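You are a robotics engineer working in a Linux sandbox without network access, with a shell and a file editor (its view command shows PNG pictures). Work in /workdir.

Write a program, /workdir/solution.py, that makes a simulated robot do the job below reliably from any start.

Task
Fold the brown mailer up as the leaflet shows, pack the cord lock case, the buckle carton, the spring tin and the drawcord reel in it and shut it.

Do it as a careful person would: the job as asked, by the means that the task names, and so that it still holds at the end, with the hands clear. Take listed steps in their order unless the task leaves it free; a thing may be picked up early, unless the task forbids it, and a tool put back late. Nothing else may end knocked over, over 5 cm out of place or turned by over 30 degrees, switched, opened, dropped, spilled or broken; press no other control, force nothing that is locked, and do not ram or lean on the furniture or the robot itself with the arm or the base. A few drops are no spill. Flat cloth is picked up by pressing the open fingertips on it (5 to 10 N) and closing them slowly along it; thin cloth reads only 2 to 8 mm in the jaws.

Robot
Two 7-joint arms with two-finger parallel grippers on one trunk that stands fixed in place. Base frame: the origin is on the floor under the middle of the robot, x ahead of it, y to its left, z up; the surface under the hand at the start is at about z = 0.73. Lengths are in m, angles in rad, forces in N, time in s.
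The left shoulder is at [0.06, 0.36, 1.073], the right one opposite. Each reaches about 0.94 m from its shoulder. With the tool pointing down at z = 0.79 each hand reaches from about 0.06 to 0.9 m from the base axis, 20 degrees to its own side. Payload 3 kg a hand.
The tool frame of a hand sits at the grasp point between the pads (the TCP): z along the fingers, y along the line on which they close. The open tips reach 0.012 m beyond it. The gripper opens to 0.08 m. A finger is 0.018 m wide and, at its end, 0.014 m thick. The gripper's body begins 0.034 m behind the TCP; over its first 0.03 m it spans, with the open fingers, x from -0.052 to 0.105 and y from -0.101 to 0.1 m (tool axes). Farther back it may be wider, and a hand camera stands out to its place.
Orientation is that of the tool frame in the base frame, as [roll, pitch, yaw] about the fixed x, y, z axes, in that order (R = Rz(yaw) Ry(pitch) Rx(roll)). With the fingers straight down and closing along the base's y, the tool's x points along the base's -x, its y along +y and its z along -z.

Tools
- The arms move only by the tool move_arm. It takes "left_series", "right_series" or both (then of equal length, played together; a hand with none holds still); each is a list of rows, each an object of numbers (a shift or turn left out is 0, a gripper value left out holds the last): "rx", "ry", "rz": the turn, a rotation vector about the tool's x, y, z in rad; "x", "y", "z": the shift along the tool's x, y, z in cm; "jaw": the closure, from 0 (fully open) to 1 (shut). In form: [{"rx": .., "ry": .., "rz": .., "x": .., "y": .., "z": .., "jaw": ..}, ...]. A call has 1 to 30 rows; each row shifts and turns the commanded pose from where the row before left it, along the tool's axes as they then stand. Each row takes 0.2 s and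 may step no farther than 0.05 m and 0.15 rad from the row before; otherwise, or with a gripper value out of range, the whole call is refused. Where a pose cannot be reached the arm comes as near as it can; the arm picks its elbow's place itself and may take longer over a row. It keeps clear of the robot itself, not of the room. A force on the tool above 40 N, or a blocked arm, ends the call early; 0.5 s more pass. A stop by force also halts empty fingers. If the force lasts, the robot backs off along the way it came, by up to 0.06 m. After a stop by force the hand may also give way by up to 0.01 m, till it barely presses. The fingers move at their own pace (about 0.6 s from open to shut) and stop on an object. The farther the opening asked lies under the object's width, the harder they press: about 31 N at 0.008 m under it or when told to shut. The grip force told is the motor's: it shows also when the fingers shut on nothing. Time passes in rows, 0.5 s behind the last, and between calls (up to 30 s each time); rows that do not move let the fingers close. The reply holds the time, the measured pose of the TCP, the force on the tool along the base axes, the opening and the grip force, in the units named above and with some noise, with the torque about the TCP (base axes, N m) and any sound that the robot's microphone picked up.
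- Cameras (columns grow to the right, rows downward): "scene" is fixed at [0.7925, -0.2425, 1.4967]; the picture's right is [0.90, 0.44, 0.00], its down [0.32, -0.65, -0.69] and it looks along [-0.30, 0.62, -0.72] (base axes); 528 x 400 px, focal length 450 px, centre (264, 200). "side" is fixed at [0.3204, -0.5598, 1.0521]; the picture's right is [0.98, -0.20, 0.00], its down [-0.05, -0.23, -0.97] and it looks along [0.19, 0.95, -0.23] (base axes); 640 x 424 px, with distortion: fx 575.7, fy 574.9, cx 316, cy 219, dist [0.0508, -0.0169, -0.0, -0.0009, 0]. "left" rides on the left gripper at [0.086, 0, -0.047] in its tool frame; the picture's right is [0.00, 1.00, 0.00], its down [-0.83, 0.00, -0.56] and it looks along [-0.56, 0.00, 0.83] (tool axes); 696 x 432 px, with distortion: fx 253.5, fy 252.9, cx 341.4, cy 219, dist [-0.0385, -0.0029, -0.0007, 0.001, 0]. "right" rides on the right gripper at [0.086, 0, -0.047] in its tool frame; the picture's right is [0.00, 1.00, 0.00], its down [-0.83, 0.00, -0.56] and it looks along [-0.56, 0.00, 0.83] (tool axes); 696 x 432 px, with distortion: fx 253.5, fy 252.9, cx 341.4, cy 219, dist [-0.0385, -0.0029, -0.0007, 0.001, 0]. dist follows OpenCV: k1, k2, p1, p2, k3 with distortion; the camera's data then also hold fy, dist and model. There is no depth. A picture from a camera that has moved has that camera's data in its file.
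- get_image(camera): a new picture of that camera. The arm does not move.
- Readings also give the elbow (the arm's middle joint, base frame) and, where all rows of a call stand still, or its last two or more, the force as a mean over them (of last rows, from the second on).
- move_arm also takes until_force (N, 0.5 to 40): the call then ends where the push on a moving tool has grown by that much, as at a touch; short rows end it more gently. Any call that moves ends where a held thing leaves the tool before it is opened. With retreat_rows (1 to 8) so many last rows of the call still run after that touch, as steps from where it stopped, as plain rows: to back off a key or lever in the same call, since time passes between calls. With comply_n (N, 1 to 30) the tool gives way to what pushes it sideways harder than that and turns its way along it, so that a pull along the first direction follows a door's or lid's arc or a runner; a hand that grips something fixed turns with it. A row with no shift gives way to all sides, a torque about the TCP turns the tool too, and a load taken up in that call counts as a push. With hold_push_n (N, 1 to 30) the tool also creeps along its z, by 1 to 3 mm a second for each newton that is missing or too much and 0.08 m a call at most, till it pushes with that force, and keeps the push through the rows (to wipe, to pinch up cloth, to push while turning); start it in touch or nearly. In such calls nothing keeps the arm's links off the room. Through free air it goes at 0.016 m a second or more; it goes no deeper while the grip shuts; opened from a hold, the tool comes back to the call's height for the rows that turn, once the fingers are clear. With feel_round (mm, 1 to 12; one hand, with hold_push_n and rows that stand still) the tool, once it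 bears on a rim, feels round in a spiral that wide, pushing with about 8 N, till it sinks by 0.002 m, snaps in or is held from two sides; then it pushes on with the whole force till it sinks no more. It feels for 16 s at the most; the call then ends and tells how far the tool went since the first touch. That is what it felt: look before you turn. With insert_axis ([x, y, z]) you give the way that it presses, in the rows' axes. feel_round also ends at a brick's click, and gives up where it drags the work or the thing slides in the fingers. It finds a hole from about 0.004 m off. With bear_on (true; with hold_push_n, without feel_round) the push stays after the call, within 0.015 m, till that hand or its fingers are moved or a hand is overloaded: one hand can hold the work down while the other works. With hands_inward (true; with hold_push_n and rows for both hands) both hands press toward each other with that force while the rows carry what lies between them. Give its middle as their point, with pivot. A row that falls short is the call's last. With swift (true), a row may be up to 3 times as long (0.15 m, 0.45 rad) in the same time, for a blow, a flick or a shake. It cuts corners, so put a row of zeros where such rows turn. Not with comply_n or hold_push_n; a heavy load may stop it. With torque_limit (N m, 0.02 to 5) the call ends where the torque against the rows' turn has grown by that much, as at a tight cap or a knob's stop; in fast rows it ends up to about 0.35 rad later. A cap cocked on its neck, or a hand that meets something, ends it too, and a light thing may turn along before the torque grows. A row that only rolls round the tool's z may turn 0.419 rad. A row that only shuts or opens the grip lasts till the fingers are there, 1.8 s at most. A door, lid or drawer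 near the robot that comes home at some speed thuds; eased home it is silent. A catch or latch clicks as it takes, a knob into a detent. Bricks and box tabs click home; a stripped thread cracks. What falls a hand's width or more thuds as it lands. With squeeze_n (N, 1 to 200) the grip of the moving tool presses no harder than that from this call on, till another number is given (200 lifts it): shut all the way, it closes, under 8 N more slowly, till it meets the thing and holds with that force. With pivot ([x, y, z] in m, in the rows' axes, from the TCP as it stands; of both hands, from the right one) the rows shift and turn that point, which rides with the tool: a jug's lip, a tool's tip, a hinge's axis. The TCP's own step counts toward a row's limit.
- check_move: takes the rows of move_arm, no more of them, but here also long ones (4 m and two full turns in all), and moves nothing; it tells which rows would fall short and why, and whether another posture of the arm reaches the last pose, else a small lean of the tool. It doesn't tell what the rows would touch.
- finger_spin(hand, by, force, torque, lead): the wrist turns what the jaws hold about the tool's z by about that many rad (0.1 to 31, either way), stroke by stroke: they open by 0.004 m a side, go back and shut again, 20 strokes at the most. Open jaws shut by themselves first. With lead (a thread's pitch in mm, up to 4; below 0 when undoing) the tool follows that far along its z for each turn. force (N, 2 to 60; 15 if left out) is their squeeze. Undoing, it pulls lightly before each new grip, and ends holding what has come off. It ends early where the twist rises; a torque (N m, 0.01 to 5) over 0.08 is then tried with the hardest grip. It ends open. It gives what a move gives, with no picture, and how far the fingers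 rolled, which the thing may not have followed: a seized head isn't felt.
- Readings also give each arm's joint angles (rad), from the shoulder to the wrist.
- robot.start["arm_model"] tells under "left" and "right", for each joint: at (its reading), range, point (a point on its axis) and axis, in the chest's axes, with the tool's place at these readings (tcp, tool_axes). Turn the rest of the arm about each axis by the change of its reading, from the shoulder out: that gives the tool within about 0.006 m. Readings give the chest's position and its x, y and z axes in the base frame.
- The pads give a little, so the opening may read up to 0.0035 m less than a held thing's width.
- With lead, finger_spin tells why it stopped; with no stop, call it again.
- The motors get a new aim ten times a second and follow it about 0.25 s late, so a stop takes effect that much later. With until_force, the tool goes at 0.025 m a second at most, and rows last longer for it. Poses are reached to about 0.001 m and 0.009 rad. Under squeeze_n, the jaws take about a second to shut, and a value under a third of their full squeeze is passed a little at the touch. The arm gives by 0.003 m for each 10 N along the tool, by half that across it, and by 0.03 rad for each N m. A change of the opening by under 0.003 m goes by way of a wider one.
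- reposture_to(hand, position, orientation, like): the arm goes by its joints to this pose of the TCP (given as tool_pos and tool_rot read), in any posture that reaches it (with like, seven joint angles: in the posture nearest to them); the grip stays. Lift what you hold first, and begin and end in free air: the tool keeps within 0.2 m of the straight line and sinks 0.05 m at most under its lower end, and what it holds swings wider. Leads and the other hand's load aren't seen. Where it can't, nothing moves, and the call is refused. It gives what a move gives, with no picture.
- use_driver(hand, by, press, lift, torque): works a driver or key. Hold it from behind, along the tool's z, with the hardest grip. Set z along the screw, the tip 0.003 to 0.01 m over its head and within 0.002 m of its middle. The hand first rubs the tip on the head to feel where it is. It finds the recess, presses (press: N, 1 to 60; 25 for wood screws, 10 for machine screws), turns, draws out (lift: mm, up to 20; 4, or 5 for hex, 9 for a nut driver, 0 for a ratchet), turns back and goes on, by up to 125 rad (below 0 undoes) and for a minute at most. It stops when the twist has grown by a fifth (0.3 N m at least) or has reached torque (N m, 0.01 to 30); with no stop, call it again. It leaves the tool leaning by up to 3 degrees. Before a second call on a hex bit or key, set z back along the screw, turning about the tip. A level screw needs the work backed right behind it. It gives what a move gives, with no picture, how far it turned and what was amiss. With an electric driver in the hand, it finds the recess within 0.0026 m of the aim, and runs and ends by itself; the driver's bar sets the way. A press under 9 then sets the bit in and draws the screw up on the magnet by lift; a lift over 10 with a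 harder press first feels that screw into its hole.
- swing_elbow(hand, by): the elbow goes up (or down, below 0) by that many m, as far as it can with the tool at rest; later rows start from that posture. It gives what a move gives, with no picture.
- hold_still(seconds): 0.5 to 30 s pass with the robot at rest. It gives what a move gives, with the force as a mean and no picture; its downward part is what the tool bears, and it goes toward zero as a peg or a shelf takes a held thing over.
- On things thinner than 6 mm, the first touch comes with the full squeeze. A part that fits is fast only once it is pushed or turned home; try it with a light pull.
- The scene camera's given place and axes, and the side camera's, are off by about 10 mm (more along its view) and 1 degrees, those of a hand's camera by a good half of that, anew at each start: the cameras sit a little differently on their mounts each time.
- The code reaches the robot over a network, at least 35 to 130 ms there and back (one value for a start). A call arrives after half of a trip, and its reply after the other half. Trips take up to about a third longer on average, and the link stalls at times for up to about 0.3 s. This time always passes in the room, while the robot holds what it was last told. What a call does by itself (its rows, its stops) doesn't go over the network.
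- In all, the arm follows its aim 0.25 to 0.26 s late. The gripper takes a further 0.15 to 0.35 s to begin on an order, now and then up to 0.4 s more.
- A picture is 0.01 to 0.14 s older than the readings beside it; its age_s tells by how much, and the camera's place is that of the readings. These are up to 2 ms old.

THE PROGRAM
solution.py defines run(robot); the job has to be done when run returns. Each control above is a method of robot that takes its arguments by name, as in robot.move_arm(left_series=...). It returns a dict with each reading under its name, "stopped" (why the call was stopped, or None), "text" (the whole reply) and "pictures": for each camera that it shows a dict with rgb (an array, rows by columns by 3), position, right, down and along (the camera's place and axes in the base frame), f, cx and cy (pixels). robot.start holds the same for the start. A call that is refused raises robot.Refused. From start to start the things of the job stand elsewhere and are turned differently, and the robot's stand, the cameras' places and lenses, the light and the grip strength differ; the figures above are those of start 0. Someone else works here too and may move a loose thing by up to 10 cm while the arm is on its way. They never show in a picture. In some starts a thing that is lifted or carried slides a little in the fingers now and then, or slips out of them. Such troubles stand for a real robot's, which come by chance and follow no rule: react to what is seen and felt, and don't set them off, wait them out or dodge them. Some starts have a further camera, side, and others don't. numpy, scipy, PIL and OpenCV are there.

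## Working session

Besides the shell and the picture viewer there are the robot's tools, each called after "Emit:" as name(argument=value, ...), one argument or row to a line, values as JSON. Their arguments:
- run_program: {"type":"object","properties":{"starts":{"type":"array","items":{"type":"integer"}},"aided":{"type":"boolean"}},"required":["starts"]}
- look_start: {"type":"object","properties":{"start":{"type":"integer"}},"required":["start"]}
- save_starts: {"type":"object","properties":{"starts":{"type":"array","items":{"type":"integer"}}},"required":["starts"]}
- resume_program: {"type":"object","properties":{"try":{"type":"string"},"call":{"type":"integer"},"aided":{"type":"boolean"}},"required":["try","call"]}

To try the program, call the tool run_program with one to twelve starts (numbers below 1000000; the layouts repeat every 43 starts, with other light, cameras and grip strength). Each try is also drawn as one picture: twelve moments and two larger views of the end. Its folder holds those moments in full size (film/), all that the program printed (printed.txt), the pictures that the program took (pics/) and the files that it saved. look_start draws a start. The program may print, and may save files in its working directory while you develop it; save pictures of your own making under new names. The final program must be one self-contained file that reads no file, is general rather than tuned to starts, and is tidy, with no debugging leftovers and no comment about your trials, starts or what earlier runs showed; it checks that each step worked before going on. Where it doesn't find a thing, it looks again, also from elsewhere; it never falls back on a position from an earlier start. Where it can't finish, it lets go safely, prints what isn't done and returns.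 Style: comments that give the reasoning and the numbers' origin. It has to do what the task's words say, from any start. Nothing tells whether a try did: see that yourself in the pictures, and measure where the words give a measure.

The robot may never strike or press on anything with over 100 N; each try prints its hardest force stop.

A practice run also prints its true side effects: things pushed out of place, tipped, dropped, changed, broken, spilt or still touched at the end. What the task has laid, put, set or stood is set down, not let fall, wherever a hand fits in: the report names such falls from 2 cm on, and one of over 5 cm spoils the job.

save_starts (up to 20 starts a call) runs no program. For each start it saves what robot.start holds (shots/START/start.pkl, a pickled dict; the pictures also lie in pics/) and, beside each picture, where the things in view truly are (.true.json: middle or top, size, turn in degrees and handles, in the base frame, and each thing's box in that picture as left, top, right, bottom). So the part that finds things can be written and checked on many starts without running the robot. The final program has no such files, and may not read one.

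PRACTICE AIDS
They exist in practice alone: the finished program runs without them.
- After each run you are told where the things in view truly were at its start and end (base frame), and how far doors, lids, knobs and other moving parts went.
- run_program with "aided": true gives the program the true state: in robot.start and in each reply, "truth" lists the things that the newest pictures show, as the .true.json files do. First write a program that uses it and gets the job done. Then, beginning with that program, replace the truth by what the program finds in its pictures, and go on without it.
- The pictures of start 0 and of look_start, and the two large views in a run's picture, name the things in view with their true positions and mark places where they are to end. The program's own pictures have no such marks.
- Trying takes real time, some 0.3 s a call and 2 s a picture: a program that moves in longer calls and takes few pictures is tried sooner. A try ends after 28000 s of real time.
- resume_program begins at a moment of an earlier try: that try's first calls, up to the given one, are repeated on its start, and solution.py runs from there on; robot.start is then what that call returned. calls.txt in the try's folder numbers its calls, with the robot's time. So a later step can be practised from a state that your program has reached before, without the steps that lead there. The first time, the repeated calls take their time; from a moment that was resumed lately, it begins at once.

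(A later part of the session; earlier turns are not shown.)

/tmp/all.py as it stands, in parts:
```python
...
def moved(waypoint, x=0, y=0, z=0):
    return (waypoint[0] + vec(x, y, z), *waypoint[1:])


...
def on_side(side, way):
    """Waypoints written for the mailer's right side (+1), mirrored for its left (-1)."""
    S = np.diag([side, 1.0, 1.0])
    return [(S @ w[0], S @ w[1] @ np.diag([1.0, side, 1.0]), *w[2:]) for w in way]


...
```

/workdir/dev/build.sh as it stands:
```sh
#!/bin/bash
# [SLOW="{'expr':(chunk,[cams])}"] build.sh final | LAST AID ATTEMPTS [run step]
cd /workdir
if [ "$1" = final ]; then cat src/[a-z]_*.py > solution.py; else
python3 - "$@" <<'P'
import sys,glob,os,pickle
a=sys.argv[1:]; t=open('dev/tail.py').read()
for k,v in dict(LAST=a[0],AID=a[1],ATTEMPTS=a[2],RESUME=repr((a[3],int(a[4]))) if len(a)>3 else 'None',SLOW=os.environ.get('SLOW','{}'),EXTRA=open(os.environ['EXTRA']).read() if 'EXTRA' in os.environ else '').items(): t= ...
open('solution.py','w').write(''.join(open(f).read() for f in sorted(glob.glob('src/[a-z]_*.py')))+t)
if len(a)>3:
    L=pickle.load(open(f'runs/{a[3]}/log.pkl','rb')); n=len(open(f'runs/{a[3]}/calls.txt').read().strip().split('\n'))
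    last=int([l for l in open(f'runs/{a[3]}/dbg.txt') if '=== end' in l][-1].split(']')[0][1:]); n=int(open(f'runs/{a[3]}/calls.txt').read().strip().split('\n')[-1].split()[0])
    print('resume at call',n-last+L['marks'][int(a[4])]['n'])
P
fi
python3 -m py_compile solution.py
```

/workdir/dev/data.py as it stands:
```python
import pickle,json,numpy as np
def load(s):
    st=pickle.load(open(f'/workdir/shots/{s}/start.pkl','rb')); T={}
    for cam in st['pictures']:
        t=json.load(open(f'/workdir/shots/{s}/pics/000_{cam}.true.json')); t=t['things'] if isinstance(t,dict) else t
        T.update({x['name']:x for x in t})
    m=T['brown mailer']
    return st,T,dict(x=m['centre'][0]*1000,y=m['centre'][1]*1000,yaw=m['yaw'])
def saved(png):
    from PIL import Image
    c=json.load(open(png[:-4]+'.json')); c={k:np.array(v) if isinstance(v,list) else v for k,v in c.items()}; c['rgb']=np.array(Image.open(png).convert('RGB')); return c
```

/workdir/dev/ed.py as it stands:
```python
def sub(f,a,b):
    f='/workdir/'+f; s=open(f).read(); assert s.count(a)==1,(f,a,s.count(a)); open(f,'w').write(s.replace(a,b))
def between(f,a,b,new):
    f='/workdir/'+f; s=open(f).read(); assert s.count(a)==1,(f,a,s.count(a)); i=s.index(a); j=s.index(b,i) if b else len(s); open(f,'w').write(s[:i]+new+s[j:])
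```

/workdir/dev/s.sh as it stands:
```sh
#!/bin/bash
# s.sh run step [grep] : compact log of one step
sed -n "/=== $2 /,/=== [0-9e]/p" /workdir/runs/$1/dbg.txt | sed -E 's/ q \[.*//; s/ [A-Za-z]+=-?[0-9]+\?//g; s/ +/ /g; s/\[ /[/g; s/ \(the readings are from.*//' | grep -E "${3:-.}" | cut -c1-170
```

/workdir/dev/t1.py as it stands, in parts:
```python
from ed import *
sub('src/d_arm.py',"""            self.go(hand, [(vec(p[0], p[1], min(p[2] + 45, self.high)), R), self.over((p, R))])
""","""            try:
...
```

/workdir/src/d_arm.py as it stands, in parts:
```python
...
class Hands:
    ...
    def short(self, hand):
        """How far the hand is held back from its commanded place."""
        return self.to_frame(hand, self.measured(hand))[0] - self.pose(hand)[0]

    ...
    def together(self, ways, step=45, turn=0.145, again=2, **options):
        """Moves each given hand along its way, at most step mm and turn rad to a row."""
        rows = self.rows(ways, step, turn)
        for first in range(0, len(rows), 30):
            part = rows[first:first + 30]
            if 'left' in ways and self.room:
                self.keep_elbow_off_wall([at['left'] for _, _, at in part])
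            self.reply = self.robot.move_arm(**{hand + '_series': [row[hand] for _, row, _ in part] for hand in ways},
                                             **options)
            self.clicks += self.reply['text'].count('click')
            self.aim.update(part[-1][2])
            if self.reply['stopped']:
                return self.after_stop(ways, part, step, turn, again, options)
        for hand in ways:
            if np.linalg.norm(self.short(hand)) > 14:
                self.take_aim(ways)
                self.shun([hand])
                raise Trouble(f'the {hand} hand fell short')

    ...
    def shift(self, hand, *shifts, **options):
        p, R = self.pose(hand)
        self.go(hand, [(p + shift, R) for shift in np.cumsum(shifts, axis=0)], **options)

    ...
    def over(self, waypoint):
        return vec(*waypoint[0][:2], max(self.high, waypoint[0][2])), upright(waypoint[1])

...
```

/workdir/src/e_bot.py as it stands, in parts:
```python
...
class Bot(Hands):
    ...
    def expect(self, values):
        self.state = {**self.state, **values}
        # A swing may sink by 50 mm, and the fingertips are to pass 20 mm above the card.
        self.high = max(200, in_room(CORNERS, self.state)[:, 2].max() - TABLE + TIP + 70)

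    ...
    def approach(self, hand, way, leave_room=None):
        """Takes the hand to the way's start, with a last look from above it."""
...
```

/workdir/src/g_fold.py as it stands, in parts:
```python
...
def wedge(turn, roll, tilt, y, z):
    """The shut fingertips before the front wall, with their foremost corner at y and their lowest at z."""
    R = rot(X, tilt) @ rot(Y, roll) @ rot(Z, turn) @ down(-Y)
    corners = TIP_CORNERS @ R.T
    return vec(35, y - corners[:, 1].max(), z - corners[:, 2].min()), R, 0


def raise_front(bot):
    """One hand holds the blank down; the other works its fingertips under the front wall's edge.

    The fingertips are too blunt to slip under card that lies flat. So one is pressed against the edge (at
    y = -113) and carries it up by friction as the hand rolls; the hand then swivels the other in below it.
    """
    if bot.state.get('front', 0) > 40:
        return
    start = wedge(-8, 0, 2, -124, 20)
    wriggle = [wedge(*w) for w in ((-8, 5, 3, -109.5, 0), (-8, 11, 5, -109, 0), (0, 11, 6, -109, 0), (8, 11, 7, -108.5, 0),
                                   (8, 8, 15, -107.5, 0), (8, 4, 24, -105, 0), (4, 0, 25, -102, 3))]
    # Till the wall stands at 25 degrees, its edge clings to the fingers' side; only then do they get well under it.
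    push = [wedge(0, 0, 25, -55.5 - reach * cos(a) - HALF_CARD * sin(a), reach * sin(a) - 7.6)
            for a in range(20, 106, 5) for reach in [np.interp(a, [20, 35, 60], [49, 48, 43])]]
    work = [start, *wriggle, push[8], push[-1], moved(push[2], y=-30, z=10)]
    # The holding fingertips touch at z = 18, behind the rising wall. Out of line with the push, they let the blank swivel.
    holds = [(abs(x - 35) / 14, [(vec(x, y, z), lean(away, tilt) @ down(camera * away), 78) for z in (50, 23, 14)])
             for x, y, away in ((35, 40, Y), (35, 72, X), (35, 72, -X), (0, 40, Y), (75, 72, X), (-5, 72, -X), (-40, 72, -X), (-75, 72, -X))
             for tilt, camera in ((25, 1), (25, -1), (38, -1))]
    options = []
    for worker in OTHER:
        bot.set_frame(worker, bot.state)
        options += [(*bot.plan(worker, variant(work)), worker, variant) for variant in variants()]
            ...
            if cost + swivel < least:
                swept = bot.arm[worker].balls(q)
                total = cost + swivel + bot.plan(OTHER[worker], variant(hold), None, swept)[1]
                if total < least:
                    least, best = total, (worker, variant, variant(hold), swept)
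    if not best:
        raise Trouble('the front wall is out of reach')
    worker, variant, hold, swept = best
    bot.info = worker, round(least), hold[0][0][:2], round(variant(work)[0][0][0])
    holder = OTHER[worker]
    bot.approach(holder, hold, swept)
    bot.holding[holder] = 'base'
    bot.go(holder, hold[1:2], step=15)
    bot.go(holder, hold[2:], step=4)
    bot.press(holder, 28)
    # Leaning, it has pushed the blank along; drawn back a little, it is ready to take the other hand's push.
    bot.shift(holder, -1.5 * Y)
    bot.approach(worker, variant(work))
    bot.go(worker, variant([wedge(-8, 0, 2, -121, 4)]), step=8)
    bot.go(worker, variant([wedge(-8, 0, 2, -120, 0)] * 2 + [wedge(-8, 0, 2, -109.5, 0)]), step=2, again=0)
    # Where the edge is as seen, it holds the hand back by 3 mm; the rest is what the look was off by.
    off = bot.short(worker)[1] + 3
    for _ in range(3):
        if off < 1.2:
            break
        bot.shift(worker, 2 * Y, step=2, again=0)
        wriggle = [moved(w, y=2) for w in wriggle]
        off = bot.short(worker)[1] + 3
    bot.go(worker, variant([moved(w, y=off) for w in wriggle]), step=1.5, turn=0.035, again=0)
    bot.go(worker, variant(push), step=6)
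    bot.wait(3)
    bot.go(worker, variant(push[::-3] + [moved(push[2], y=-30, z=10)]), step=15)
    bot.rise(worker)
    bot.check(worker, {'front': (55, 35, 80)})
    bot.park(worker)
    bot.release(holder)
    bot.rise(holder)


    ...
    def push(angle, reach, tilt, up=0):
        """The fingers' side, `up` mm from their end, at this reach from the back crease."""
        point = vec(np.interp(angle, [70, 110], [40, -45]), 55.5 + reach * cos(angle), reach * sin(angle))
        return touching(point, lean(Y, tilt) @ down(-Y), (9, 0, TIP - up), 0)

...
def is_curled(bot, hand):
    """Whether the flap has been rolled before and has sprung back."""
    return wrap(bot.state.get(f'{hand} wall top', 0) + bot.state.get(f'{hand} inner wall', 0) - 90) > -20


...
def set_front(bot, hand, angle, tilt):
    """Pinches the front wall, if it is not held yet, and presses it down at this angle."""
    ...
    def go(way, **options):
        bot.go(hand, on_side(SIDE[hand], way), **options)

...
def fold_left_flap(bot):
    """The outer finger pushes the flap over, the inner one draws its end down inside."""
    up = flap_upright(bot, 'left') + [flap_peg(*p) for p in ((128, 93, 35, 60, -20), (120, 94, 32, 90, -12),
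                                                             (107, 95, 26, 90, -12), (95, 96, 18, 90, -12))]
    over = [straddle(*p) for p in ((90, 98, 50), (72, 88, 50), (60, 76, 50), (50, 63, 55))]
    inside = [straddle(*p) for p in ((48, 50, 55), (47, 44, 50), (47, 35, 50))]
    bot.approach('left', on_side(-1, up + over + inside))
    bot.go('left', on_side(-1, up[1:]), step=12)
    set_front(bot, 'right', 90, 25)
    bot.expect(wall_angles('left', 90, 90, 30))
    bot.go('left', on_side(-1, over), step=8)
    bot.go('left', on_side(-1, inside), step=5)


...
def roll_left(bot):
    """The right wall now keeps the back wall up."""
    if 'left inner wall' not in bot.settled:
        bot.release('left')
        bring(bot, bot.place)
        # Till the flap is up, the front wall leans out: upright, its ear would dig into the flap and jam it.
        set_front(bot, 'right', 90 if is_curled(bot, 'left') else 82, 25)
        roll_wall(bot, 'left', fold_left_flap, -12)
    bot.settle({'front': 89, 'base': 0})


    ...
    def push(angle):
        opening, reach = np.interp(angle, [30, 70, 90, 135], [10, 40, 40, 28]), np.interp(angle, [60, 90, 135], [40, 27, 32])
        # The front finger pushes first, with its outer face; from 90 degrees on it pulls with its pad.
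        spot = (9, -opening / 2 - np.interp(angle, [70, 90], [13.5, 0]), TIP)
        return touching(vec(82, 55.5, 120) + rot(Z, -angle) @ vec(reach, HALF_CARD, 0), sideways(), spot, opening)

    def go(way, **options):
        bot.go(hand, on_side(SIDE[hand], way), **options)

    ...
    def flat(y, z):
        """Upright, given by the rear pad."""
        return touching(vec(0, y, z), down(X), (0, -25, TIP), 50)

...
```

```bash
cd /workdir; cat src/c_find.py; sed -n 1,200p src/b_see.py; dev/s.sh 062_start11 12 | sed -E 's/\|.*M\(/M(/' | cut -c1-150 | head -12
```

```text
# name: (length, width, height); a round thing has no turn to find.
ITEMS = {'spring tin': (41, 41, 20), 'cord lock case': (64, 44, 22),
         'buckle carton': (62, 40, 21), 'drawcord reel': (42, 42, 21)}
GRID = 1.5


def is_round(name):
    return ITEMS[name][0] == ITEMS[name][1]


def item_looks(name, shot):
    """What tells the item from the table: an image, the height at which the pattern lies, and the least score."""
    if name == 'drawcord reel':
        return np.clip(shot.rosy - 0.3, 0, 0.4) / 0.4, 11, 0.35
    if name == 'spring tin':
        return np.clip(-shot.yellow - 0.15, 0, 0.3) / 0.3, 10, 0.35
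    if name == 'cord lock case':
        return np.clip(shot.rosy, -0.1, 0.2) * (np.abs(shot.yellow) < 0.4) / 0.2, 13, 0.15
    return shot.light, 21, 0.08


def item_pattern(name, yaw):
    """A pattern that sums to nought; its positive and negative parts each weigh one."""
    span = np.arange(-33, 34) * GRID
    u = np.abs(span[:, None] * cos(yaw) + span * sin(yaw))
    v = np.abs(span * cos(yaw) - span[:, None] * sin(yaw))
    length, width, _ = ITEMS[name]
    # Distance outside the item's outline.
    out = np.hypot(u, v) - length / 2 if is_round(name) else np.maximum(u - length / 2, v - width / 2)
    if is_round(name):
        return blur(np.float32((out < 0) / (out < 0).sum() - (out > 12) / (out > 12).sum()), 4)
    if name == 'cord lock case':
        # Two rows of three orange cord locks, 19 mm apart, in a bluish rim.
        high = np.minimum(np.hypot(u, v - 9.5), np.hypot(u - 19, v - 9.5)) < 7
        low = (out > -3) & (out < 4)
    else:
        # A white margin between the darker print and the shade round the carton.
        high = (out < 0) & (out > -6)
        low = ((out > 0) & (out < 7)) | ((u < 22) & (v < 11))
    return blur(np.float32(high / high.sum() - low / low.sum()), 0.7)


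def find_item(name, shot, room, state, area):
    """The item's x, y, yaw and score within area = (x from, x to, y from, y to), or None."""
    image, height, least = item_looks(name, shot)
    xs, ys = (np.arange(low - 33 * GRID, high + 34 * GRID, GRID) for low, high in (area[:2], area[2:]))
    view, seen = shot.from_above(np.float32(image), xs, ys, height)
    # The mailer, the leaflet and the table's edge would mislead, and so would the two bright round things.
    seen &= ~shot.on_mailer(state, xs, ys, height) & (xs[:, None] < room.foot(ys) + 20) & (xs[:, None] > room.edge + 5)
    if is_round(name):
        view = cv2.morphologyEx(view, cv2.MORPH_CLOSE, np.ones((13, 13)))  # fills in the white label
    else:
        bright = np.float32((shot.rosy > 0.5) | (shot.yellow < -0.35))
        seen &= blur(shot.from_above(bright, xs, ys, height)[0], 4) < 0.08
    seen = np.float32(seen)
    # What isn't seen takes the shade of its surroundings.
    view = view * seen + (1 - seen) * blur(view * seen, 8) / np.maximum(blur(seen, 8), 1e-4)
    possible = (cv2.blur(seen, (31, 31)) > 0.85) & room.on_table(xs[:, None], ys, 5)
    yaws = [0] if is_round(name) else np.arange(0, 180, 6)
    scores = np.array([cv2.matchTemplate(view, item_pattern(name, yaw), cv2.TM_CCORR) for yaw in yaws])
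    scores *= possible[33:-33, 33:-33]
    k, row, column = np.unravel_index(np.argmax(scores), scores.shape)
    best = scores[k, row, column]
    if best < least:
        return None
    # The middle of the peak is steadier than its top.
    turns = np.arange(-3, 4) if len(yaws) > 1 else np.zeros(1, int)
    near = np.pad(scores, ((0, 0), (5, 5), (5, 5)))[(k + turns) % len(yaws), row:row + 11, column:column + 11]
    weights = np.maximum(near - 0.85 * best, 0)
    dk, dr, dc = ((weights * (i - i.mean())).sum() / weights.sum() for i in np.indices(near.shape))
    return {'x': xs[row + 33] + dr * GRID, 'y': ys[column + 33] + dc * GRID, 'yaw': 6 * (k + dk), 'score': best}


class Room:
    """What bounds the free table: its front edge, the wall on the left and the leaflet at the back."""

    XS, YS = np.arange(150, 1050, 2.0), np.arange(-450, 850, 2.0)

    def __init__(self, shots, blank):
        xs, ys = self.XS, self.YS
        # The floor is darker than the table. The robot's stand is darker still, so the edge is the farthest clear step.
        steps = self.all_along(np.hstack([s[:, np.abs(ys - blank['y']) < 350] for s in self.slopes(shots, 0)]))
        steps *= xs < blank['x']
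        self.edge = float(xs[(steps >= min(0.025, steps.max())) & (steps >= np.roll(steps, 1))].max())
        # The wall throws a dark seam some 22 mm before its face.
        steps = self.all_along(np.vstack([-s[np.abs(xs - self.edge - 200) < 180] for s in self.slopes(shots, 1)]).T)
        self.wall = float(ys[np.argmax(steps * (ys > blank['y'] + 250))]) + 22
        self.feet = self.leaflet_foot(shots, blank)
        # The leaflet is 265 mm high and leans back by 0.6 of its height.
        self.leaflet = np.array([(x + 0.6 * z + 15, y, TABLE + z) for x, y in zip(self.feet[::20], ys[::20])
                                 if x < xs[-1] for z in range(25, 266, 40)]).reshape(-1, 3)

    def slopes(self, shots, axis):
        """Each shot's change of brightness along the axis; NaN where there is card or no view."""
        for shot in shots:
            light, seen = shot.from_above(shot.light, self.XS, self.YS)
            bare = seen & (shot.from_above(shot.brown, self.XS, self.YS)[0] < 0.5)
            bare = cv2.erode(np.uint8(bare), np.ones((9, 9))) > 0
            yield np.where(bare, np.gradient(blur(light, 1.5), axis=axis), np.nan)

    @staticmethod
    def all_along(values):
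        """Each row's median, or 0 where too little of the row was seen."""
        counted = np.isfinite(values).sum(1) > 40
        typical = np.zeros(len(values))
        typical[counted] = np.nanmedian(values[counted], axis=1)
        return typical

    def leaflet_foot(self, shots, blank):
        """For each y, where the leaflet stands: 30 mm before the nearest of its brown drawings."""
        xs, ys = self.XS, self.YS
        drawn = np.zeros((len(xs), len(ys)), bool)
        for shot in shots:
            brown, seen = shot.from_above(shot.brown * (shot.rosy > 0.05), xs, ys)
            patches = np.uint8(seen & (brown > 0.7) & ~shot.on_mailer(blank, xs, ys, 0, 15))
            drawn |= cv2.morphologyEx(patches, cv2.MORPH_OPEN, np.ones((13, 13))) > 0
        drawn &= (xs[:, None] > self.edge + 370) & (ys > self.wall - 720) & (ys < self.wall - 30)
        nearest = np.float32(np.where(drawn.any(0), xs[drawn.argmax(0)] - 30, xs[-1]))
        # The sheet goes on between the drawings and 50 mm beyond them; to the right stands another like it.
        feet = cv2.erode(nearest[None], np.ones((1, 51)))[0]
        right = ys < self.wall - 560
        feet[right] = np.minimum(feet[right], feet[~right][:75].min())
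        return feet

    def foot(self, y):
        return np.interp(y, self.YS, self.feet)

    def on_table(self, x, y, margin):
        return (x > self.edge + margin) & (x < self.foot(y) - margin) & (y < self.wall - margin)

    def clearance(self, balls):
        """The least distance to the wall or the leaflet, for each set of balls."""
        centres, radii = balls
        least = (self.wall - centres[:, :, 1] - radii).min(1)
        return np.minimum(least, gap(balls, (self.leaflet, vec(15)))) if len(self.leaflet) else least


# ---------------------------------------------------------------- seeing

CORNERS, EDGE_POINTS = panel_points(), panel_points(spacing=5)
PANEL_ENDS = np.cumsum([len(corners) for corners in CORNERS.values()])[:-1]


def sample(image, uv):
    uv = np.asarray(uv, np.float32)
    return cv2.remap(image, uv[..., 0], uv[..., 1], cv2.INTER_LINEAR, borderValue=0)


def blur(image, sigma):
    return cv2.GaussianBlur(image, (0, 0), sigma)


class Shot:
    """A hand camera's picture, freed of distortion, with its colours told against the table's."""

    def __init__(self, picture, mount, hiding=()):
        # mount: the camera's offset from its given place (3 shifts, 3 turns); calibration updates it.
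        self.mount = mount
        self.place = np.array(picture['position']) * 1000
        self.axes = np.column_stack([picture[k] for k in ('right', 'down', 'along')])
        self.f = vec(picture['f'], picture.get('fy', picture['f']))
        self.centre = vec(picture['cx'], picture['cy'])
        K = np.array([[self.f[0], 0, self.centre[0]], [0, self.f[1], self.centre[1]], [0, 0, 1]])
        rgb = cv2.undistort(np.float32(picture['rgb']), K, np.array(picture.get('dist', np.zeros(5)), float))
        self.known = np.float32(rgb.sum(2) > 0)
        for centre, radius in hiding:
            self.hide(centre, radius)
        # Log colour ratios are the same in sun and shade. Most of a picture is grey table or wall,
        # so its 35th percentile of yellowness is the colour cast.
        red, green, blue = np.moveaxis(np.log(blur(rgb, 0.7) + 4), 2, 0)
        self.light = (red + green + blue) / 3
        yellow, rosy = (red + green) / 2 - blue, red - green
        cast = np.percentile(yellow[self.known > 0], 35)
        self.yellow = yellow - cast
        self.rosy = rosy - np.median(rosy[np.abs(self.yellow) < 0.05])
        # The card is 0.30 yellower than the table and 0.16 rosier; red and orange things are far rosier.
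        self.brown = np.float32(np.clip((self.yellow - 0.05) / 0.2, 0, 1) * (self.rosy < 0.42))
        self.votes = cv2.resize((2 * self.brown - 1) * self.known, None, fx=0.5, fy=0.5, interpolation=cv2.INTER_AREA)

    def local(self, points):
        turn = Rotation.from_rotvec(np.radians(self.mount[3:])).as_matrix()
        return ((points - self.place) @ self.axes - self.mount[:3]) @ turn

    def pixels(self, points):
        q = self.local(points)
        return self.centre + self.f * q[..., :2] / np.maximum(q[..., 2:], 10)

    def hide(self, centre, radius):
        """Marks what a ball of the robot covers as unknown."""
        q = self.local(centre)
        if q[2] > radius / 2:
            across = unit(np.cross(q, X))
            angles = np.arange(0, 360, 30)[:, None]
            rim = q + radius * (cos(angles) * across + sin(angles) * np.cross(unit(q), across))
            uv = self.centre + self.f * rim[:, :2] / np.maximum(rim[:, 2:], 5)
            cv2.fillConvexPoly(self.known, cv2.convexHull(np.int32(uv)), 0)

    def from_above(self, image, xs, ys, height=0.0):
        """The image laid on a level grid (rows x, columns y), and where on it anything was seen."""
        grid = np.stack(np.broadcast_arrays(xs[:, None], ys, TABLE + height), 2)
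        uv = self.pixels(grid)
        return sample(image, uv), (sample(self.known, uv) > 0.99) & (self.local(grid)[..., 2] > 10)

    def silhouette(self, corners, scale):
        """The mailer's silhouette, from its corners in the base frame, at `scale` times the picture's size."""
        mask = np.zeros([int(n * scale) for n in self.known.shape], np.uint8)
        uv = np.int32(np.round(16 * ((self.pixels(corners) + 0.5) * scale - 0.5)))
        for panel in np.split(uv, PANEL_ENDS):
            for face in np.split(panel, 2):
                cv2.fillPoly(mask, [face], 1, shift=4)
        return mask

    def on_mailer(self, state, xs, ys, height, margin=7):
        """Where on a level grid the picture shows the mailer, or lies within margin / 2 pixels of it."""
        mask = cv2.dilate(self.silhouette(in_room(CORNERS, state), 1), np.ones((margin, margin)))
        return self.from_above(np.float32(mask), xs, ys, height)[0] > 0.1

    def edge_gaps(self, state, reach):
        """For the model's edge points on its silhouette: which they are, their outward normals,
        how many pixels farther out the brown ends, and whether a clean edge was there at all."""
        drawn = np.float32(self.silhouette(in_room(CORNERS, state), 3))
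        drawn = blur(cv2.resize(drawn, self.known.shape[::-1], interpolation=cv2.INTER_AREA), 1.0)
        uv = self.pixels(in_room(EDGE_POINTS, state))[None]
        normals = -np.column_stack([sample(cv2.Sobel(drawn, -1, *d), uv)[0] for d in ((1, 0), (0, 1))]) / 8
        slope = np.linalg.norm(normals, axis=1)
        which = np.flatnonzero((slope > 0.25) & (sample(drawn, uv)[0] < 0.8))
        if not len(which):
            return which, np.zeros((0, 2)), np.zeros(0), np.zeros(0, bool)
        normals = normals[which] / slope[which, None]
        lines = uv[0, which, None] + np.arange(-reach, reach + 0.5)[:, None] * normals[:, None]
        model, seen = sample(drawn, lines), sample(self.brown, lines)
        usable = (sample(self.known, lines).min(1) > 0.99) & (model[:, 0] > 0.9) & (model[:, -1] < 0.1)
        inside, outside = seen[:, :1], seen[:, -1:]
        # The area under a step tells where the step is, whatever the blur.
        gaps = ((seen - outside) / np.maximum(inside - outside, 0.1) - model).sum(1)
        clean = (inside[:, 0] > 0.7) & (outside[:, 0] < 0.35)
        return which[usable], normals[usable], gaps[usable], clean[usable]


def overlap(shots, state):
    """Brown pixels inside the model's silhouette, less those that aren't brown."""
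    corners = in_room(CORNERS, state)
    return sum(float(shot.votes[shot.silhouette(corners, 0.5) > 0].sum()) for shot in shots)


def rough_fit(shots, state, steps, halvings):
    """Climbs to the best overlap, one value at a time; steps gives each value's first step."""
    best = overlap(shots, state)
    for level in range(halvings):
        climbing = True
        while climbing:
            climbing = False
            for key, step in steps.items():
                for change in (step / 2 ** level, -step / 2 ** level):
                    trial = {**state, key: state.get(key, 0) + change}
                    score = overlap(shots, trial)
                    if score > best + 1:
                        state, best, climbing = trial, score, True
                        break
    return state, best


def fine_fit(shots, state, spread, mounts=()):
    """Least squares on the silhouette's edges. spread: how far each free value may lie from the given one.

    The given camera mounts are fitted along with it. Returns the state and the share of the outline that fits.
    """
    keys, first, state = list(spread), dict(state), dict(state)
    # A hand camera sits some 6 mm and 0.6 degrees off its given place. The last unknown, in pixels,
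    # is how much all brown edges seem to stand out.
    weight = 1 / np.r_[list(spread.values()), np.tile([6, 6, 6, 0.6, 0.6, 0.6], len(mounts)), 0.5]
    swell, share = 0.0, 0.0
    for reach in (9, 7, 5, 4, 4, 4):
        found = [shot.edge_gaps(state, reach) for shot in shots]

        def outward(trial):
            points = in_room(EDGE_POINTS, trial)
            return np.concatenate([(shot.pixels(points[which]) * normals).sum(1)
                                   for shot, (which, normals, _, _) in zip(shots, found)])

        now = outward(state)
        if len(now) < 30:
            return state, 0.0
        columns = [(outward({**state, key: state.get(key, 0) + 0.1}) - now) / 0.1 for key in keys]
        for mount in mounts:
            for i in range(6):
                mount[i] += 0.1
                columns.append((outward(state) - now) / 0.1)
                mount[i] -= 0.1
        gaps, clean = (np.concatenate([f[i] for f in found]) for i in (2, 3))
        gaps = gaps - swell
        share = float(np.mean(clean & (np.abs(gaps) < 1.5)))
        trust = clean / np.sqrt(1 + (gaps / (reach / 4)) ** 2)
        off = np.r_[[state.get(key, 0) - first.get(key, 0) for key in keys], np.ravel(mounts), swell]
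        J = np.vstack([np.column_stack(columns + [np.ones(len(now))]) * trust[:, None], np.diag(weight)])
        change = np.linalg.lstsq(J, np.r_[gaps * trust, -off * weight], rcond=None)[0]
        for key, d in zip(keys, change):
            state[key] = state.get(key, 0) + float(d)
        for i, mount in enumerate(mounts):
            mount += change[len(keys) + 6 * i:][:6]
        swell += change[-1]
    return state, share


def find_blank(shots):
    """The flat blank's rough pose: the largest brown patch on the table, tried in every turn."""
    xs, ys = np.arange(50, 1000, 5.0), np.arange(-500, 800, 5.0)
    views = [shot.from_above(shot.brown, xs, ys) for shot in shots]
    brown = sum(view * seen for view, seen in views) / np.maximum(1, sum(seen * 1 for _, seen in views))
    count, _, stats, middles = cv2.connectedComponentsWithStats(np.uint8(brown > 0.5))
    if count < 2:
        return None
    column, row = middles[1 + np.argmax(stats[1:, cv2.CC_STAT_AREA])]
    # The blank's centre of area lies 54 mm from the base's middle, toward the lid.
    starts = [{'x': xs[0] + 5 * row + 54 * sin(yaw), 'y': ys[0] + 5 * column - 54 * cos(yaw), 'yaw': yaw}
              for yaw in range(-180, 180, 10)]
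    starts.sort(key=lambda state: -overlap(shots, state))
    fits = [rough_fit(shots, state, {'x': 24, 'y': 24, 'yaw': 8}, 4) for state in starts[:4]]
    return max(fits, key=lambda fit: fit[1])[0]
[308] === 12 packing the drawcord reel t=645 real 1323
[309] swing l cost 1.7 [0.6 0.5 -0.6 1.5 0.3 1.2 -1.1] 
[310] pick:1151 l [-229 269 130] e [0.3 0.5 -0.2] F [-0.1 -0.4 -0.5] w 58.2 M(2,-1,1) y0 t0
[311] SPOT drawcord reel (751,264) err(2.9,-0.6) 0 score 0.87
[312] pick:1164 l [-232 271 53] e [-1.2 -0.6 -0.2] F [0.6 -0.9 0.7] w 58.2 M(2,-1,1) y0 t0
[313] pick:1165 l [-232 271 23] e [1.6 0.1 -1.3] F [0.1 0.8 0.1] w 58.2 M(2,-1,1) y0 t0
[314] pick:1166 l [-232 271 23] e [1.3 -0.2 -1.3] F [-0.2 -0.1 -0.2] w 40.9 M(2,-1,1) y0 t0
[315] pick:1169 l [-232 260 57] e [-1.1 -0.1 0.6] F [0.2 -0.6 0. ] w 40.9 M(2,-1,1) y0 t0
[316] STOP stopped in row 21 (left hand): the held thing left the tool; the commanded pose is now the measured one
[316] put_in:1272 l [-141 -25 97] e [0. 0. 0.] F [3. -0.5 1.1] w 0.0 M(2,-1,1) y0 t0
packing the drawcord reel: stopped in row 21 (left hand): the held thing left the tool; the commanded pose is now the measured one
[317] release:987 l [-141 -25 172] e [0.4 2.7 1.7] F [0.3 0.1 0.1] w 49.7 M(2,-1,1) y0 t0
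```

```bash
cd /workdir; ls runs/062_start11 | head -20; grep -rl -i "fell\|fall" runs/062_start11/*.txt runs/063_start21/*.txt 2>/dev/null; dev/s.sh 062_start11 12 | sed -E 's/\|.*M\(/M(/' | cut -c1-150 | sed -n 12,40p; grep -h "left the tool" runs/0[456]*/dbg.txt | grep -c packing
```

```text
calls.txt
dbg.txt
film
film.png
log.pkl
pics
printed.txt
solution.py
[317] release:987 l [-141 -25 172] e [0.4 2.7 1.7] F [0.3 0.1 0.1] w 49.7 M(2,-1,1) y0 t0
[323] let_go:996 l [-141 -25 172] e [0.1 2.5 0.5] F [-0.4 -0.3 -0.4] w 49.7 M(2,-1,1) y0 t0
[324] let_go:996 l [-229 260 300] e [-3.9 0.9 -3.7] F [-1.4 0. -0.2] w 49.7 M(2,-1,1) y0 t0
[325] swing l cost 0.3 [0.4 -0.3 -0.1 2.5 -0. 1. -1.3] 
[326] swing r cost 0.4 [0.5 -0.2 -0.1 2.4 -0. 1. -1.1] 
[328] LOOK lr 0.96 err(-1.5,-0.2) -0.4 B83(-1) L6(+2) rP88(+5) rI92(-4)
[329] swing l cost 0.4 [0.1 -0.3 -0.1 2.5 -0. 1. 0. ] 
[330] SPOT drawcord reel (452,247) err(1.1,0.0) 0 score 0.84
[331] swing l cost 2.9 [2.3 0.8 -2.1 2.5 0.7 1.2 -0.8] 
[332] pick:1151 l [-218 -26 130] e [-0.5 -3.3 -0.5] F [-0.1 -0.1 0.3] w 57.8 M(1,0,1) y0 t0
[333] SPOT drawcord reel (455,247) err(3.5,0.1) 0 score 0.87
[334] pick:1164 l [-218 -24 53] e [-3. -2.3 0.9] F [-0.1 0.4 0.4] w 57.8 M(1,0,1) y0 t0
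[335] pick:1165 l [-218 -24 23] e [-1.4 -0.5 -0.2] F [-0.2 0.4 0.2] w 57.8 M(1,0,1) y0 t0
[336] pick:1166 l [-218 -24 23] e [-1.3 -0.6 -0.3] F [0.5 -0. -0.9] w 40.9 M(1,0,1) y0 t0
[337] pick:1169 l [-218 -24 57] e [-2.4 -0.3 0.4] F [-0.3 0.8 -0.9] w 40.9 M(1,0,1) y0 t0
[338] put_in:1272 l [-33 -23 78] e [1.1 -0.2 0.6] F [-0.3 0.9 0.8] w 40.9 M(1,0,1) y0 t0
[339] put_in:1274 l [-33 -23 30] e [-0.4 -0.5 -0.2] F [-0.6 0.1 0.2] w 40.9 M(1,0,1) y0 t0
[340] put_in:1276 l [-33 -23 30] e [-0.5 -0.4 -0. ] F [-0.4 0.1 0.3] w 47.8 M(1,0,1) y0 t0
[341] pack:1290 l [-33 -23 44] e [-0.4 -1.6 -1.1] F [0. 0.6 -0.1] w 47.8 M(1,0,1) y0 t0
[342] pack:1292 l [-33 -30 300] e [1.2 0.4 -2.2] F [0. 0.5 0. ] w 47.8 M(1,0,1) y0 t0
[343] LOOK l 1.00 err(-1.7,0.8) -0.3 rP88(+5) rI92(-4)
[343] === 13 bending the tuck t=707 real 1405
3
```

```bash
cd /workdir/dev; python3 - <<'E'
from ed import sub, between
sub('src/g_fold.py', """    if bot.state.get('front', 0) > 40:
        return
    start =""", """    rest = bot.state.get('front', 0)
    if rest > 44:
        return
    start =""")
sub('src/g_fold.py', """    bot.info = worker, round(least), hold[0][0][:2], round(variant(work)[0][0][0])
""", "")
between('src/g_fold.py', "    bot.approach(worker, variant(work))\n", "    bot.go(worker, variant(push), step=6)\n", "XXX") if False else None
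E
grep -n "bot.info\|info" /workdir/dev/*.py /workdir/dev/build.sh | head; cat /workdir/dev/ed.py
```

```text
/workdir/dev/mock2.py:94:    bot.place=bot.place or ROOM; bot.first_place=bot.first_place or ROOM; print(n,f"X{bot.first_place['x']:.0f}/{bot.place['x']:.0f} Y{bot.place['y']:.0f} sim {r.t:.0f} cpu {time.time()-t0:.0f} [{bot.shifts}]",getattr(bot,'info',''),o,flush=True)
def sub(f,a,b):
    f='/workdir/'+f; s=open(f).read(); assert s.count(a)==1,(f,a,s.count(a)); open(f,'w').write(s.replace(a,b))
def between(f,a,b,new):
    f='/workdir/'+f; s=open(f).read(); assert s.count(a)==1,(f,a,s.count(a)); i=s.index(a); j=s.index(b,i) if b else len(s); open(f,'w').write(s[:i]+new+s[j:])
```

```bash
cd /workdir/dev; python3 - <<'E'
from ed import sub, between
between('src/g_fold.py', "    bot.approach(worker, variant(work))\n", "    bot.go(worker, variant(push), step=6)\n", """    bot.approach(worker, variant(work))
    bot.expect({'front': max(rest, 20)})
    if rest < 25:
        get_under_edge(bot, worker, variant)
    else:
        bot.go(worker, variant([moved(push[0], y=-25)]), step=8)
""")
sub('src/g_fold.py', """def raise_front(bot):
    \"\"\"One hand holds the blank down; the other works its fingertips under the front wall's edge.

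    The fingertips are too blunt to slip under card that lies flat. So one is pressed against the edge (at
    y = -113) and carries it up by friction as the hand rolls; the hand then swivels the other in below it.
    \"\"\"
""", """WRIGGLE = [wedge(*w) for w in ((-8, 5, 3, -109.5, 0), (-8, 11, 5, -109, 0), (0, 11, 6, -109, 0), (8, 11, 7, -108.5, 0),
                               (8, 8, 15, -107.5, 0), (8, 4, 24, -105, 0), (4, 0, 25, -102, 3))]


def get_under_edge(bot, hand, variant):
    \"\"\"The fingertips are too blunt to slip under card that lies flat. So one is pressed against the edge (at
    y = -113) and carries it up by friction as the hand rolls; the hand then swivels the other in below it.\"\"\"
    bot.go(hand, variant([wedge(-8, 0, 2, -121, 4)]), step=8)
    bot.go(hand, variant([wedge(-8, 0, 2, -120, 0)] * 2 + [wedge(-8, 0, 2, -109.5, 0)]), step=2, again=0)
    # Where the edge is as seen, it holds the hand back by 3 mm; the rest is what the look was off by.
    off = 0
    while off < 6 and bot.short(hand)[1] + 3 > 1.2:
        bot.shift(hand, 2 * Y, step=2, again=0)
        off += 2
    off += bot.short(hand)[1] + 3
    bot.go(hand, variant([moved(w, y=off) for w in WRIGGLE]), step=1.5, turn=0.035, again=0)


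def raise_front(bot):
    \"\"\"One hand holds the blank down; the other works its fingertips under the front wall and pushes it over.\"\"\"
""")
between('src/g_fold.py', "    start = wedge(-8, 0, 2, -124, 20)\n", "    # Till the wall stands", "")
sub('src/g_fold.py', "work = [start, *wriggle, push[8]", "work = [wedge(-8, 0, 2, -124, 20), *WRIGGLE, push[8]")
sub('src/g_fold.py', "{'front': (55, 35, 80)}", "{'front': (55, 44, 80)}")
sub('src/d_arm.py', "np.linalg.norm(self.short(hand)) > 14", "np.linalg.norm(self.short(hand)) > 17")
sub('src/g_fold.py', """        # Till the flap is up, the front wall leans out: upright, its ear would dig into the flap and jam it.
        set_front(bot, 'right', 90 if is_curled(bot, 'left') else 82, 25)
""", """        set_front(bot, 'right', 90, 25)
""")
sub('src/g_fold.py', """    bot.approach('left', on_side(-1, up + over + inside))
    bot.go('left', on_side(-1, up[1:]), step=12)
""", """    bot.approach('left', on_side(-1, up + over + inside))
    # Till the flap is up, the front wall is drawn outward: upright, its ear would dig into the flap and jam it.
    set_front(bot, 'right', 84, 25)
    bot.go('left', on_side(-1, up[1:]), step=12)
""")
E
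sed -n 18,95p ../src/g_fold.py; cd ..; for r in 063_start13 063_start19 063_start21; do dev/s.sh $r 8 | grep -E "LOOK l|approach.* l |fold_left|STOP" | cut -c1-170; done;  for r in 062_start*; do :; done; ls runs | tail -20
```

```text
TIP_CORNERS = np.array([(x, y, TIP) for x in (-9, 9) for y in (-13.5, 13.5)])


def wedge(turn, roll, tilt, y, z):
    """The shut fingertips before the front wall, with their foremost corner at y and their lowest at z."""
    R = rot(X, tilt) @ rot(Y, roll) @ rot(Z, turn) @ down(-Y)
    corners = TIP_CORNERS @ R.T
    return vec(35, y - corners[:, 1].max(), z - corners[:, 2].min()), R, 0


WRIGGLE = [wedge(*w) for w in ((-8, 5, 3, -109.5, 0), (-8, 11, 5, -109, 0), (0, 11, 6, -109, 0), (8, 11, 7, -108.5, 0),
                               (8, 8, 15, -107.5, 0), (8, 4, 24, -105, 0), (4, 0, 25, -102, 3))]


def get_under_edge(bot, hand, variant):
    """The fingertips are too blunt to slip under card that lies flat. So one is pressed against the edge (at
    y = -113) and carries it up by friction as the hand rolls; the hand then swivels the other in below it."""
    bot.go(hand, variant([wedge(-8, 0, 2, -121, 4)]), step=8)
    bot.go(hand, variant([wedge(-8, 0, 2, -120, 0)] * 2 + [wedge(-8, 0, 2, -109.5, 0)]), step=2, again=0)
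    # Where the edge is as seen, it holds the hand back by 3 mm; the rest is what the look was off by.
    off = 0
    while off < 6 and bot.short(hand)[1] + 3 > 1.2:
        bot.shift(hand, 2 * Y, step=2, again=0)
        off += 2
    off += bot.short(hand)[1] + 3
    bot.go(hand, variant([moved(w, y=off) for w in WRIGGLE]), step=1.5, turn=0.035, again=0)


def raise_front(bot):
    """One hand holds the blank down; the other works its fingertips under the front wall and pushes it over."""
    rest = bot.state.get('front', 0)
    if rest > 44:
        return
    # Till the wall stands at 25 degrees, its edge clings to the fingers' side; only then do they get well under it.
    push = [wedge(0, 0, 25, -55.5 - reach * cos(a) - HALF_CARD * sin(a), reach * sin(a) - 7.6)
            for a in range(20, 106, 5) for reach in [np.interp(a, [20, 35, 60], [49, 48, 43])]]
    work = [wedge(-8, 0, 2, -124, 20), *WRIGGLE, push[8], push[-1], moved(push[2], y=-30, z=10)]
    # The holding fingertips touch at z = 18, behind the rising wall. Out of line with the push, they let the blank swivel.
    holds = [(abs(x - 35) / 14, [(vec(x, y, z), lean(away, tilt) @ down(camera * away), 78) for z in (50, 23, 14)])
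             for x, y, away in ((35, 40, Y), (35, 72, X), (35, 72, -X), (0, 40, Y), (75, 72, X), (-5, 72, -X), (-40, 72, -X), (-75, 72, -X))
             for tilt, camera in ((25, 1), (25, -1), (38, -1))]
    options = []
    for worker in OTHER:
        bot.set_frame(worker, bot.state)
        options += [(*bot.plan(worker, variant(work)), worker, variant) for variant in variants()]
    least, best = UNREACHABLE, None
    for q, cost, worker, variant in sorted(options, key=lambda option: option[1]):
        for swivel, hold in holds:
            if cost + swivel < least:
                swept = bot.arm[worker].balls(q)
                total = cost + swivel + bot.plan(OTHER[worker], variant(hold), None, swept)[1]
                if total < least:
                    least, best = total, (worker, variant, variant(hold), swept)
    if not best:
        raise Trouble('the front wall is out of reach')
    worker, variant, hold, swept = best
    holder = OTHER[worker]
    bot.approach(holder, hold, swept)
    bot.holding[holder] = 'base'
    bot.go(holder, hold[1:2], step=15)
    bot.go(holder, hold[2:], step=4)
    bot.press(holder, 28)
    # Leaning, it has pushed the blank along; drawn back a little, it is ready to take the other hand's push.
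    bot.shift(holder, -1.5 * Y)
    bot.approach(worker, variant(work))
    bot.expect({'front': max(rest, 20)})
    if rest < 25:
        get_under_edge(bot, worker, variant)
    else:
        bot.go(worker, variant([moved(push[0], y=-25)]), step=8)
    bot.go(worker, variant(push), step=6)
    bot.wait(3)
    bot.go(worker, variant(push[::-3] + [moved(push[2], y=-30, z=10)]), step=15)
    bot.rise(worker)
    bot.check(worker, {'front': (55, 44, 80)})
    bot.park(worker)
    bot.release(holder)
    bot.rise(holder)
[207] LOOK l 1.00 err(10.4,2.4) 0.5 R-5(-12) B86(+3) L-2(-3) rP88(+5) rI92(-4)
[208] approach:971 l [-241 -28 57] e [-0.3 -0.1 1. ] F [0.2 -0.6 0.4] w 0.0 | rO=90 rP=83 rI=96 rbe=89 rfe=90 F=88 lO=14 lfe=71 M(-10,-2,7) y-1 t6
[210] fold_left_flap:1826 l [-112 -12 103] e [-0.9 0.2 0.2] F [-1.4 -0.1 -0.1] w 0.0 | rO=90 rP=83 rI=96 rfe=89 F=83 lO=90 lP=7 lI=6 lfe=90 M(-9,-2,3) y-1 t1
[212] fold_left_flap:1829 l [-78 -12 75] e [0.1 -0.9 1.7] F [0.3 -0.8 1.8] w 55.2 | rO=90 rP=83 rI=96 rfe=90 F=90 lbe=90 lO=90 lP=78 lI=10 lfe=90 M(-9,-1,1) y-1 t0
[213] fold_left_flap:1830 l [-72 -12 47] e [-3.8 2.1 4.7] F [-12.8 0.5 8.9] w 51.3 | rO=90 rP=83 rI=96 rfe=90 F=90 lbe=90 lO=90 lP=89 lI=27 lfe=90 M(-6,-0,1) y-1 t0
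[218] STOP stopped in row 3 (left hand): the force on the tool passed its limit at 41 N
[236] LOOK l 1.00 err(0.1,2.1) -0.2 rP88(+5) rI92(-4)
[234] LOOK l 0.97 err(10.9,1.2) 0.4 R-5(-11) lfe73(+3) rP88(+6) rI92(-5)
[235] approach:971 l [-241 -28 57] e [0.3 0. 0.1] F [-0.2 -0.3 0.1] w 0.1 | rbe=89 rO=90 rP=82 lO=14 F=88 rfe=90 lfe=70 rI=97 M(-11,-1,7) y-0 t6
[237] fold_left_flap:1826 l [-112 -12 103] e [0. -0.9 1. ] F [-2. 0.3 -0.7] w 0.1 | rO=90 rP=82 lO=90 F=83 rfe=89 lfe=90 rI=97 lP=8 lI=6 M(-10,-1,3) y-0 t1
[239] fold_left_flap:1829 l [-78 -12 75] e [-0.3 0.5 -0.2] F [-0.7 -0.8 0.8] w 54.7 | lbe=90 rO=90 rP=82 lO=90 F=89 rfe=90 lfe=90 rI=97 lP=79 lI=10 M(-9,-0,1) y-0 t0
[240] fold_left_flap:1830 l [-72 -12 47] e [-3.8 1.7 3.7] F [-13.9 0.8 12. ] w 52.3 | lbe=90 rO=90 rP=82 lO=90 F=89 rfe=90 lfe=90 rI=97 lP=89 lI=29 M(-7,-0,1) y-0 t0
[246] STOP stopped in row 2 (left hand): the force on the tool passed its limit at 45 N
[263] LOOK l 1.00 err(-1.4,0.1) -0.3 rP88(+6) rI92(-5)
[207] LOOK l 1.00 err(10.4,2.1) 0.5 R-4(-10) B86(+3) L-1(-3) lfe73(+3) rP88(+5) rI92(-4)
[208] approach:971 l [-241 -28 57] e [-0.2 -0.9 0.4] F [-0.1 0. -0.2] w 0.0 | rbe=89 rO=90 rP=83 rI=96 lfe=70 F=88 lO=14 rfe=90 M(-10,-2,7) y-0 t6
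[210] fold_left_flap:1826 l [-112 -12 103] e [-0.4 -0. -0.3] F [-2.2 -0.3 -0.8] w 0.0 | rO=90 rP=83 rI=96 lfe=90 F=83 lO=90 lP=7 rfe=89 lI=6 M(-8,-1,3) y-0 t1
[212] fold_left_flap:1829 l [-77 -12 75] e [-0.4 -0.9 0.2] F [1.5 -1.1 1.4] w 54.9 | rO=90 rP=83 rI=96 lfe=90 F=90 lO=90 lbe=90 lP=79 rfe=90 lI=10 M(-9,-1,1) y-0 t0
[213] fold_left_flap:1830 l [-72 -12 47] e [-4.2 1.3 4.3] F [-13. 0.7 10.6] w 52.2 | rO=90 rP=83 rI=96 lfe=90 F=90 lO=90 lbe=90 lP=89 rfe=90 lI=28 M(-7,-0,1) y-0 t0
[218] STOP stopped in row 3 (left hand): the force on the tool passed its limit at 43 N
[236] LOOK l 0.97 err(-0.8,0.9) -0.1 rP88(+5) rI92(-4)
060_start23
060_start27
060_start3
060_start8
061_start3
062_start11
062_start12
062_start13
062_start27
062_start5
062_start6
062_start7
062_start9
063_start13
063_start16
063_start17
063_start19
063_start2
063_start21
063_start6
```

```bash
cd /workdir; cat dev/build.sh; dev/build.sh 99 0 4; (cd dev; LAST=8 timeout 200 python3 mock2.py 17 2>&1 | tail -3)
```

```text
#!/bin/bash
# [SLOW="{'expr':(chunk,[cams])}"] build.sh final | LAST AID ATTEMPTS [run step]
cd /workdir
if [ "$1" = final ]; then cat src/[a-z]_*.py > solution.py; else
python3 - "$@" <<'P'
import sys,glob,os,pickle
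a=sys.argv[1:]; t=open('dev/tail.py').read()
for k,v in dict(LAST=a[0],AID=a[1],ATTEMPTS=a[2],RESUME=repr((a[3],int(a[4]))) if len(a)>3 else 'None',SLOW=os.environ.get('SLOW','{}'),EXTRA=open(os.environ['EXTRA']).read() if 'EXTRA' in os.environ else '').items(): t=t.replace(f'__{k}__',v)
open('solution.py','w').write(''.join(open(f).read() for f in sorted(glob.glob('src/[a-z]_*.py')))+t)
if len(a)>3:
    L=pickle.load(open(f'runs/{a[3]}/log.pkl','rb')); n=len(open(f'runs/{a[3]}/calls.txt').read().strip().split('\n'))
    last=int([l for l in open(f'runs/{a[3]}/dbg.txt') if '=== end' in l][-1].split(']')[0][1:]); n=int(open(f'runs/{a[3]}/calls.txt').read().strip().split('\n')[-1].split()[0])
    print('resume at call',n-last+L['marks'][int(a[4])]['n'])
P
fi
python3 -m py_compile solution.py
17 X420/501 Y28 sim 417 cpu 32 [b]   3:c14 6:RING(-3, 10, 'fold_back_ear') 7:c19RING(6, 10, 'fold_right_flap')
```

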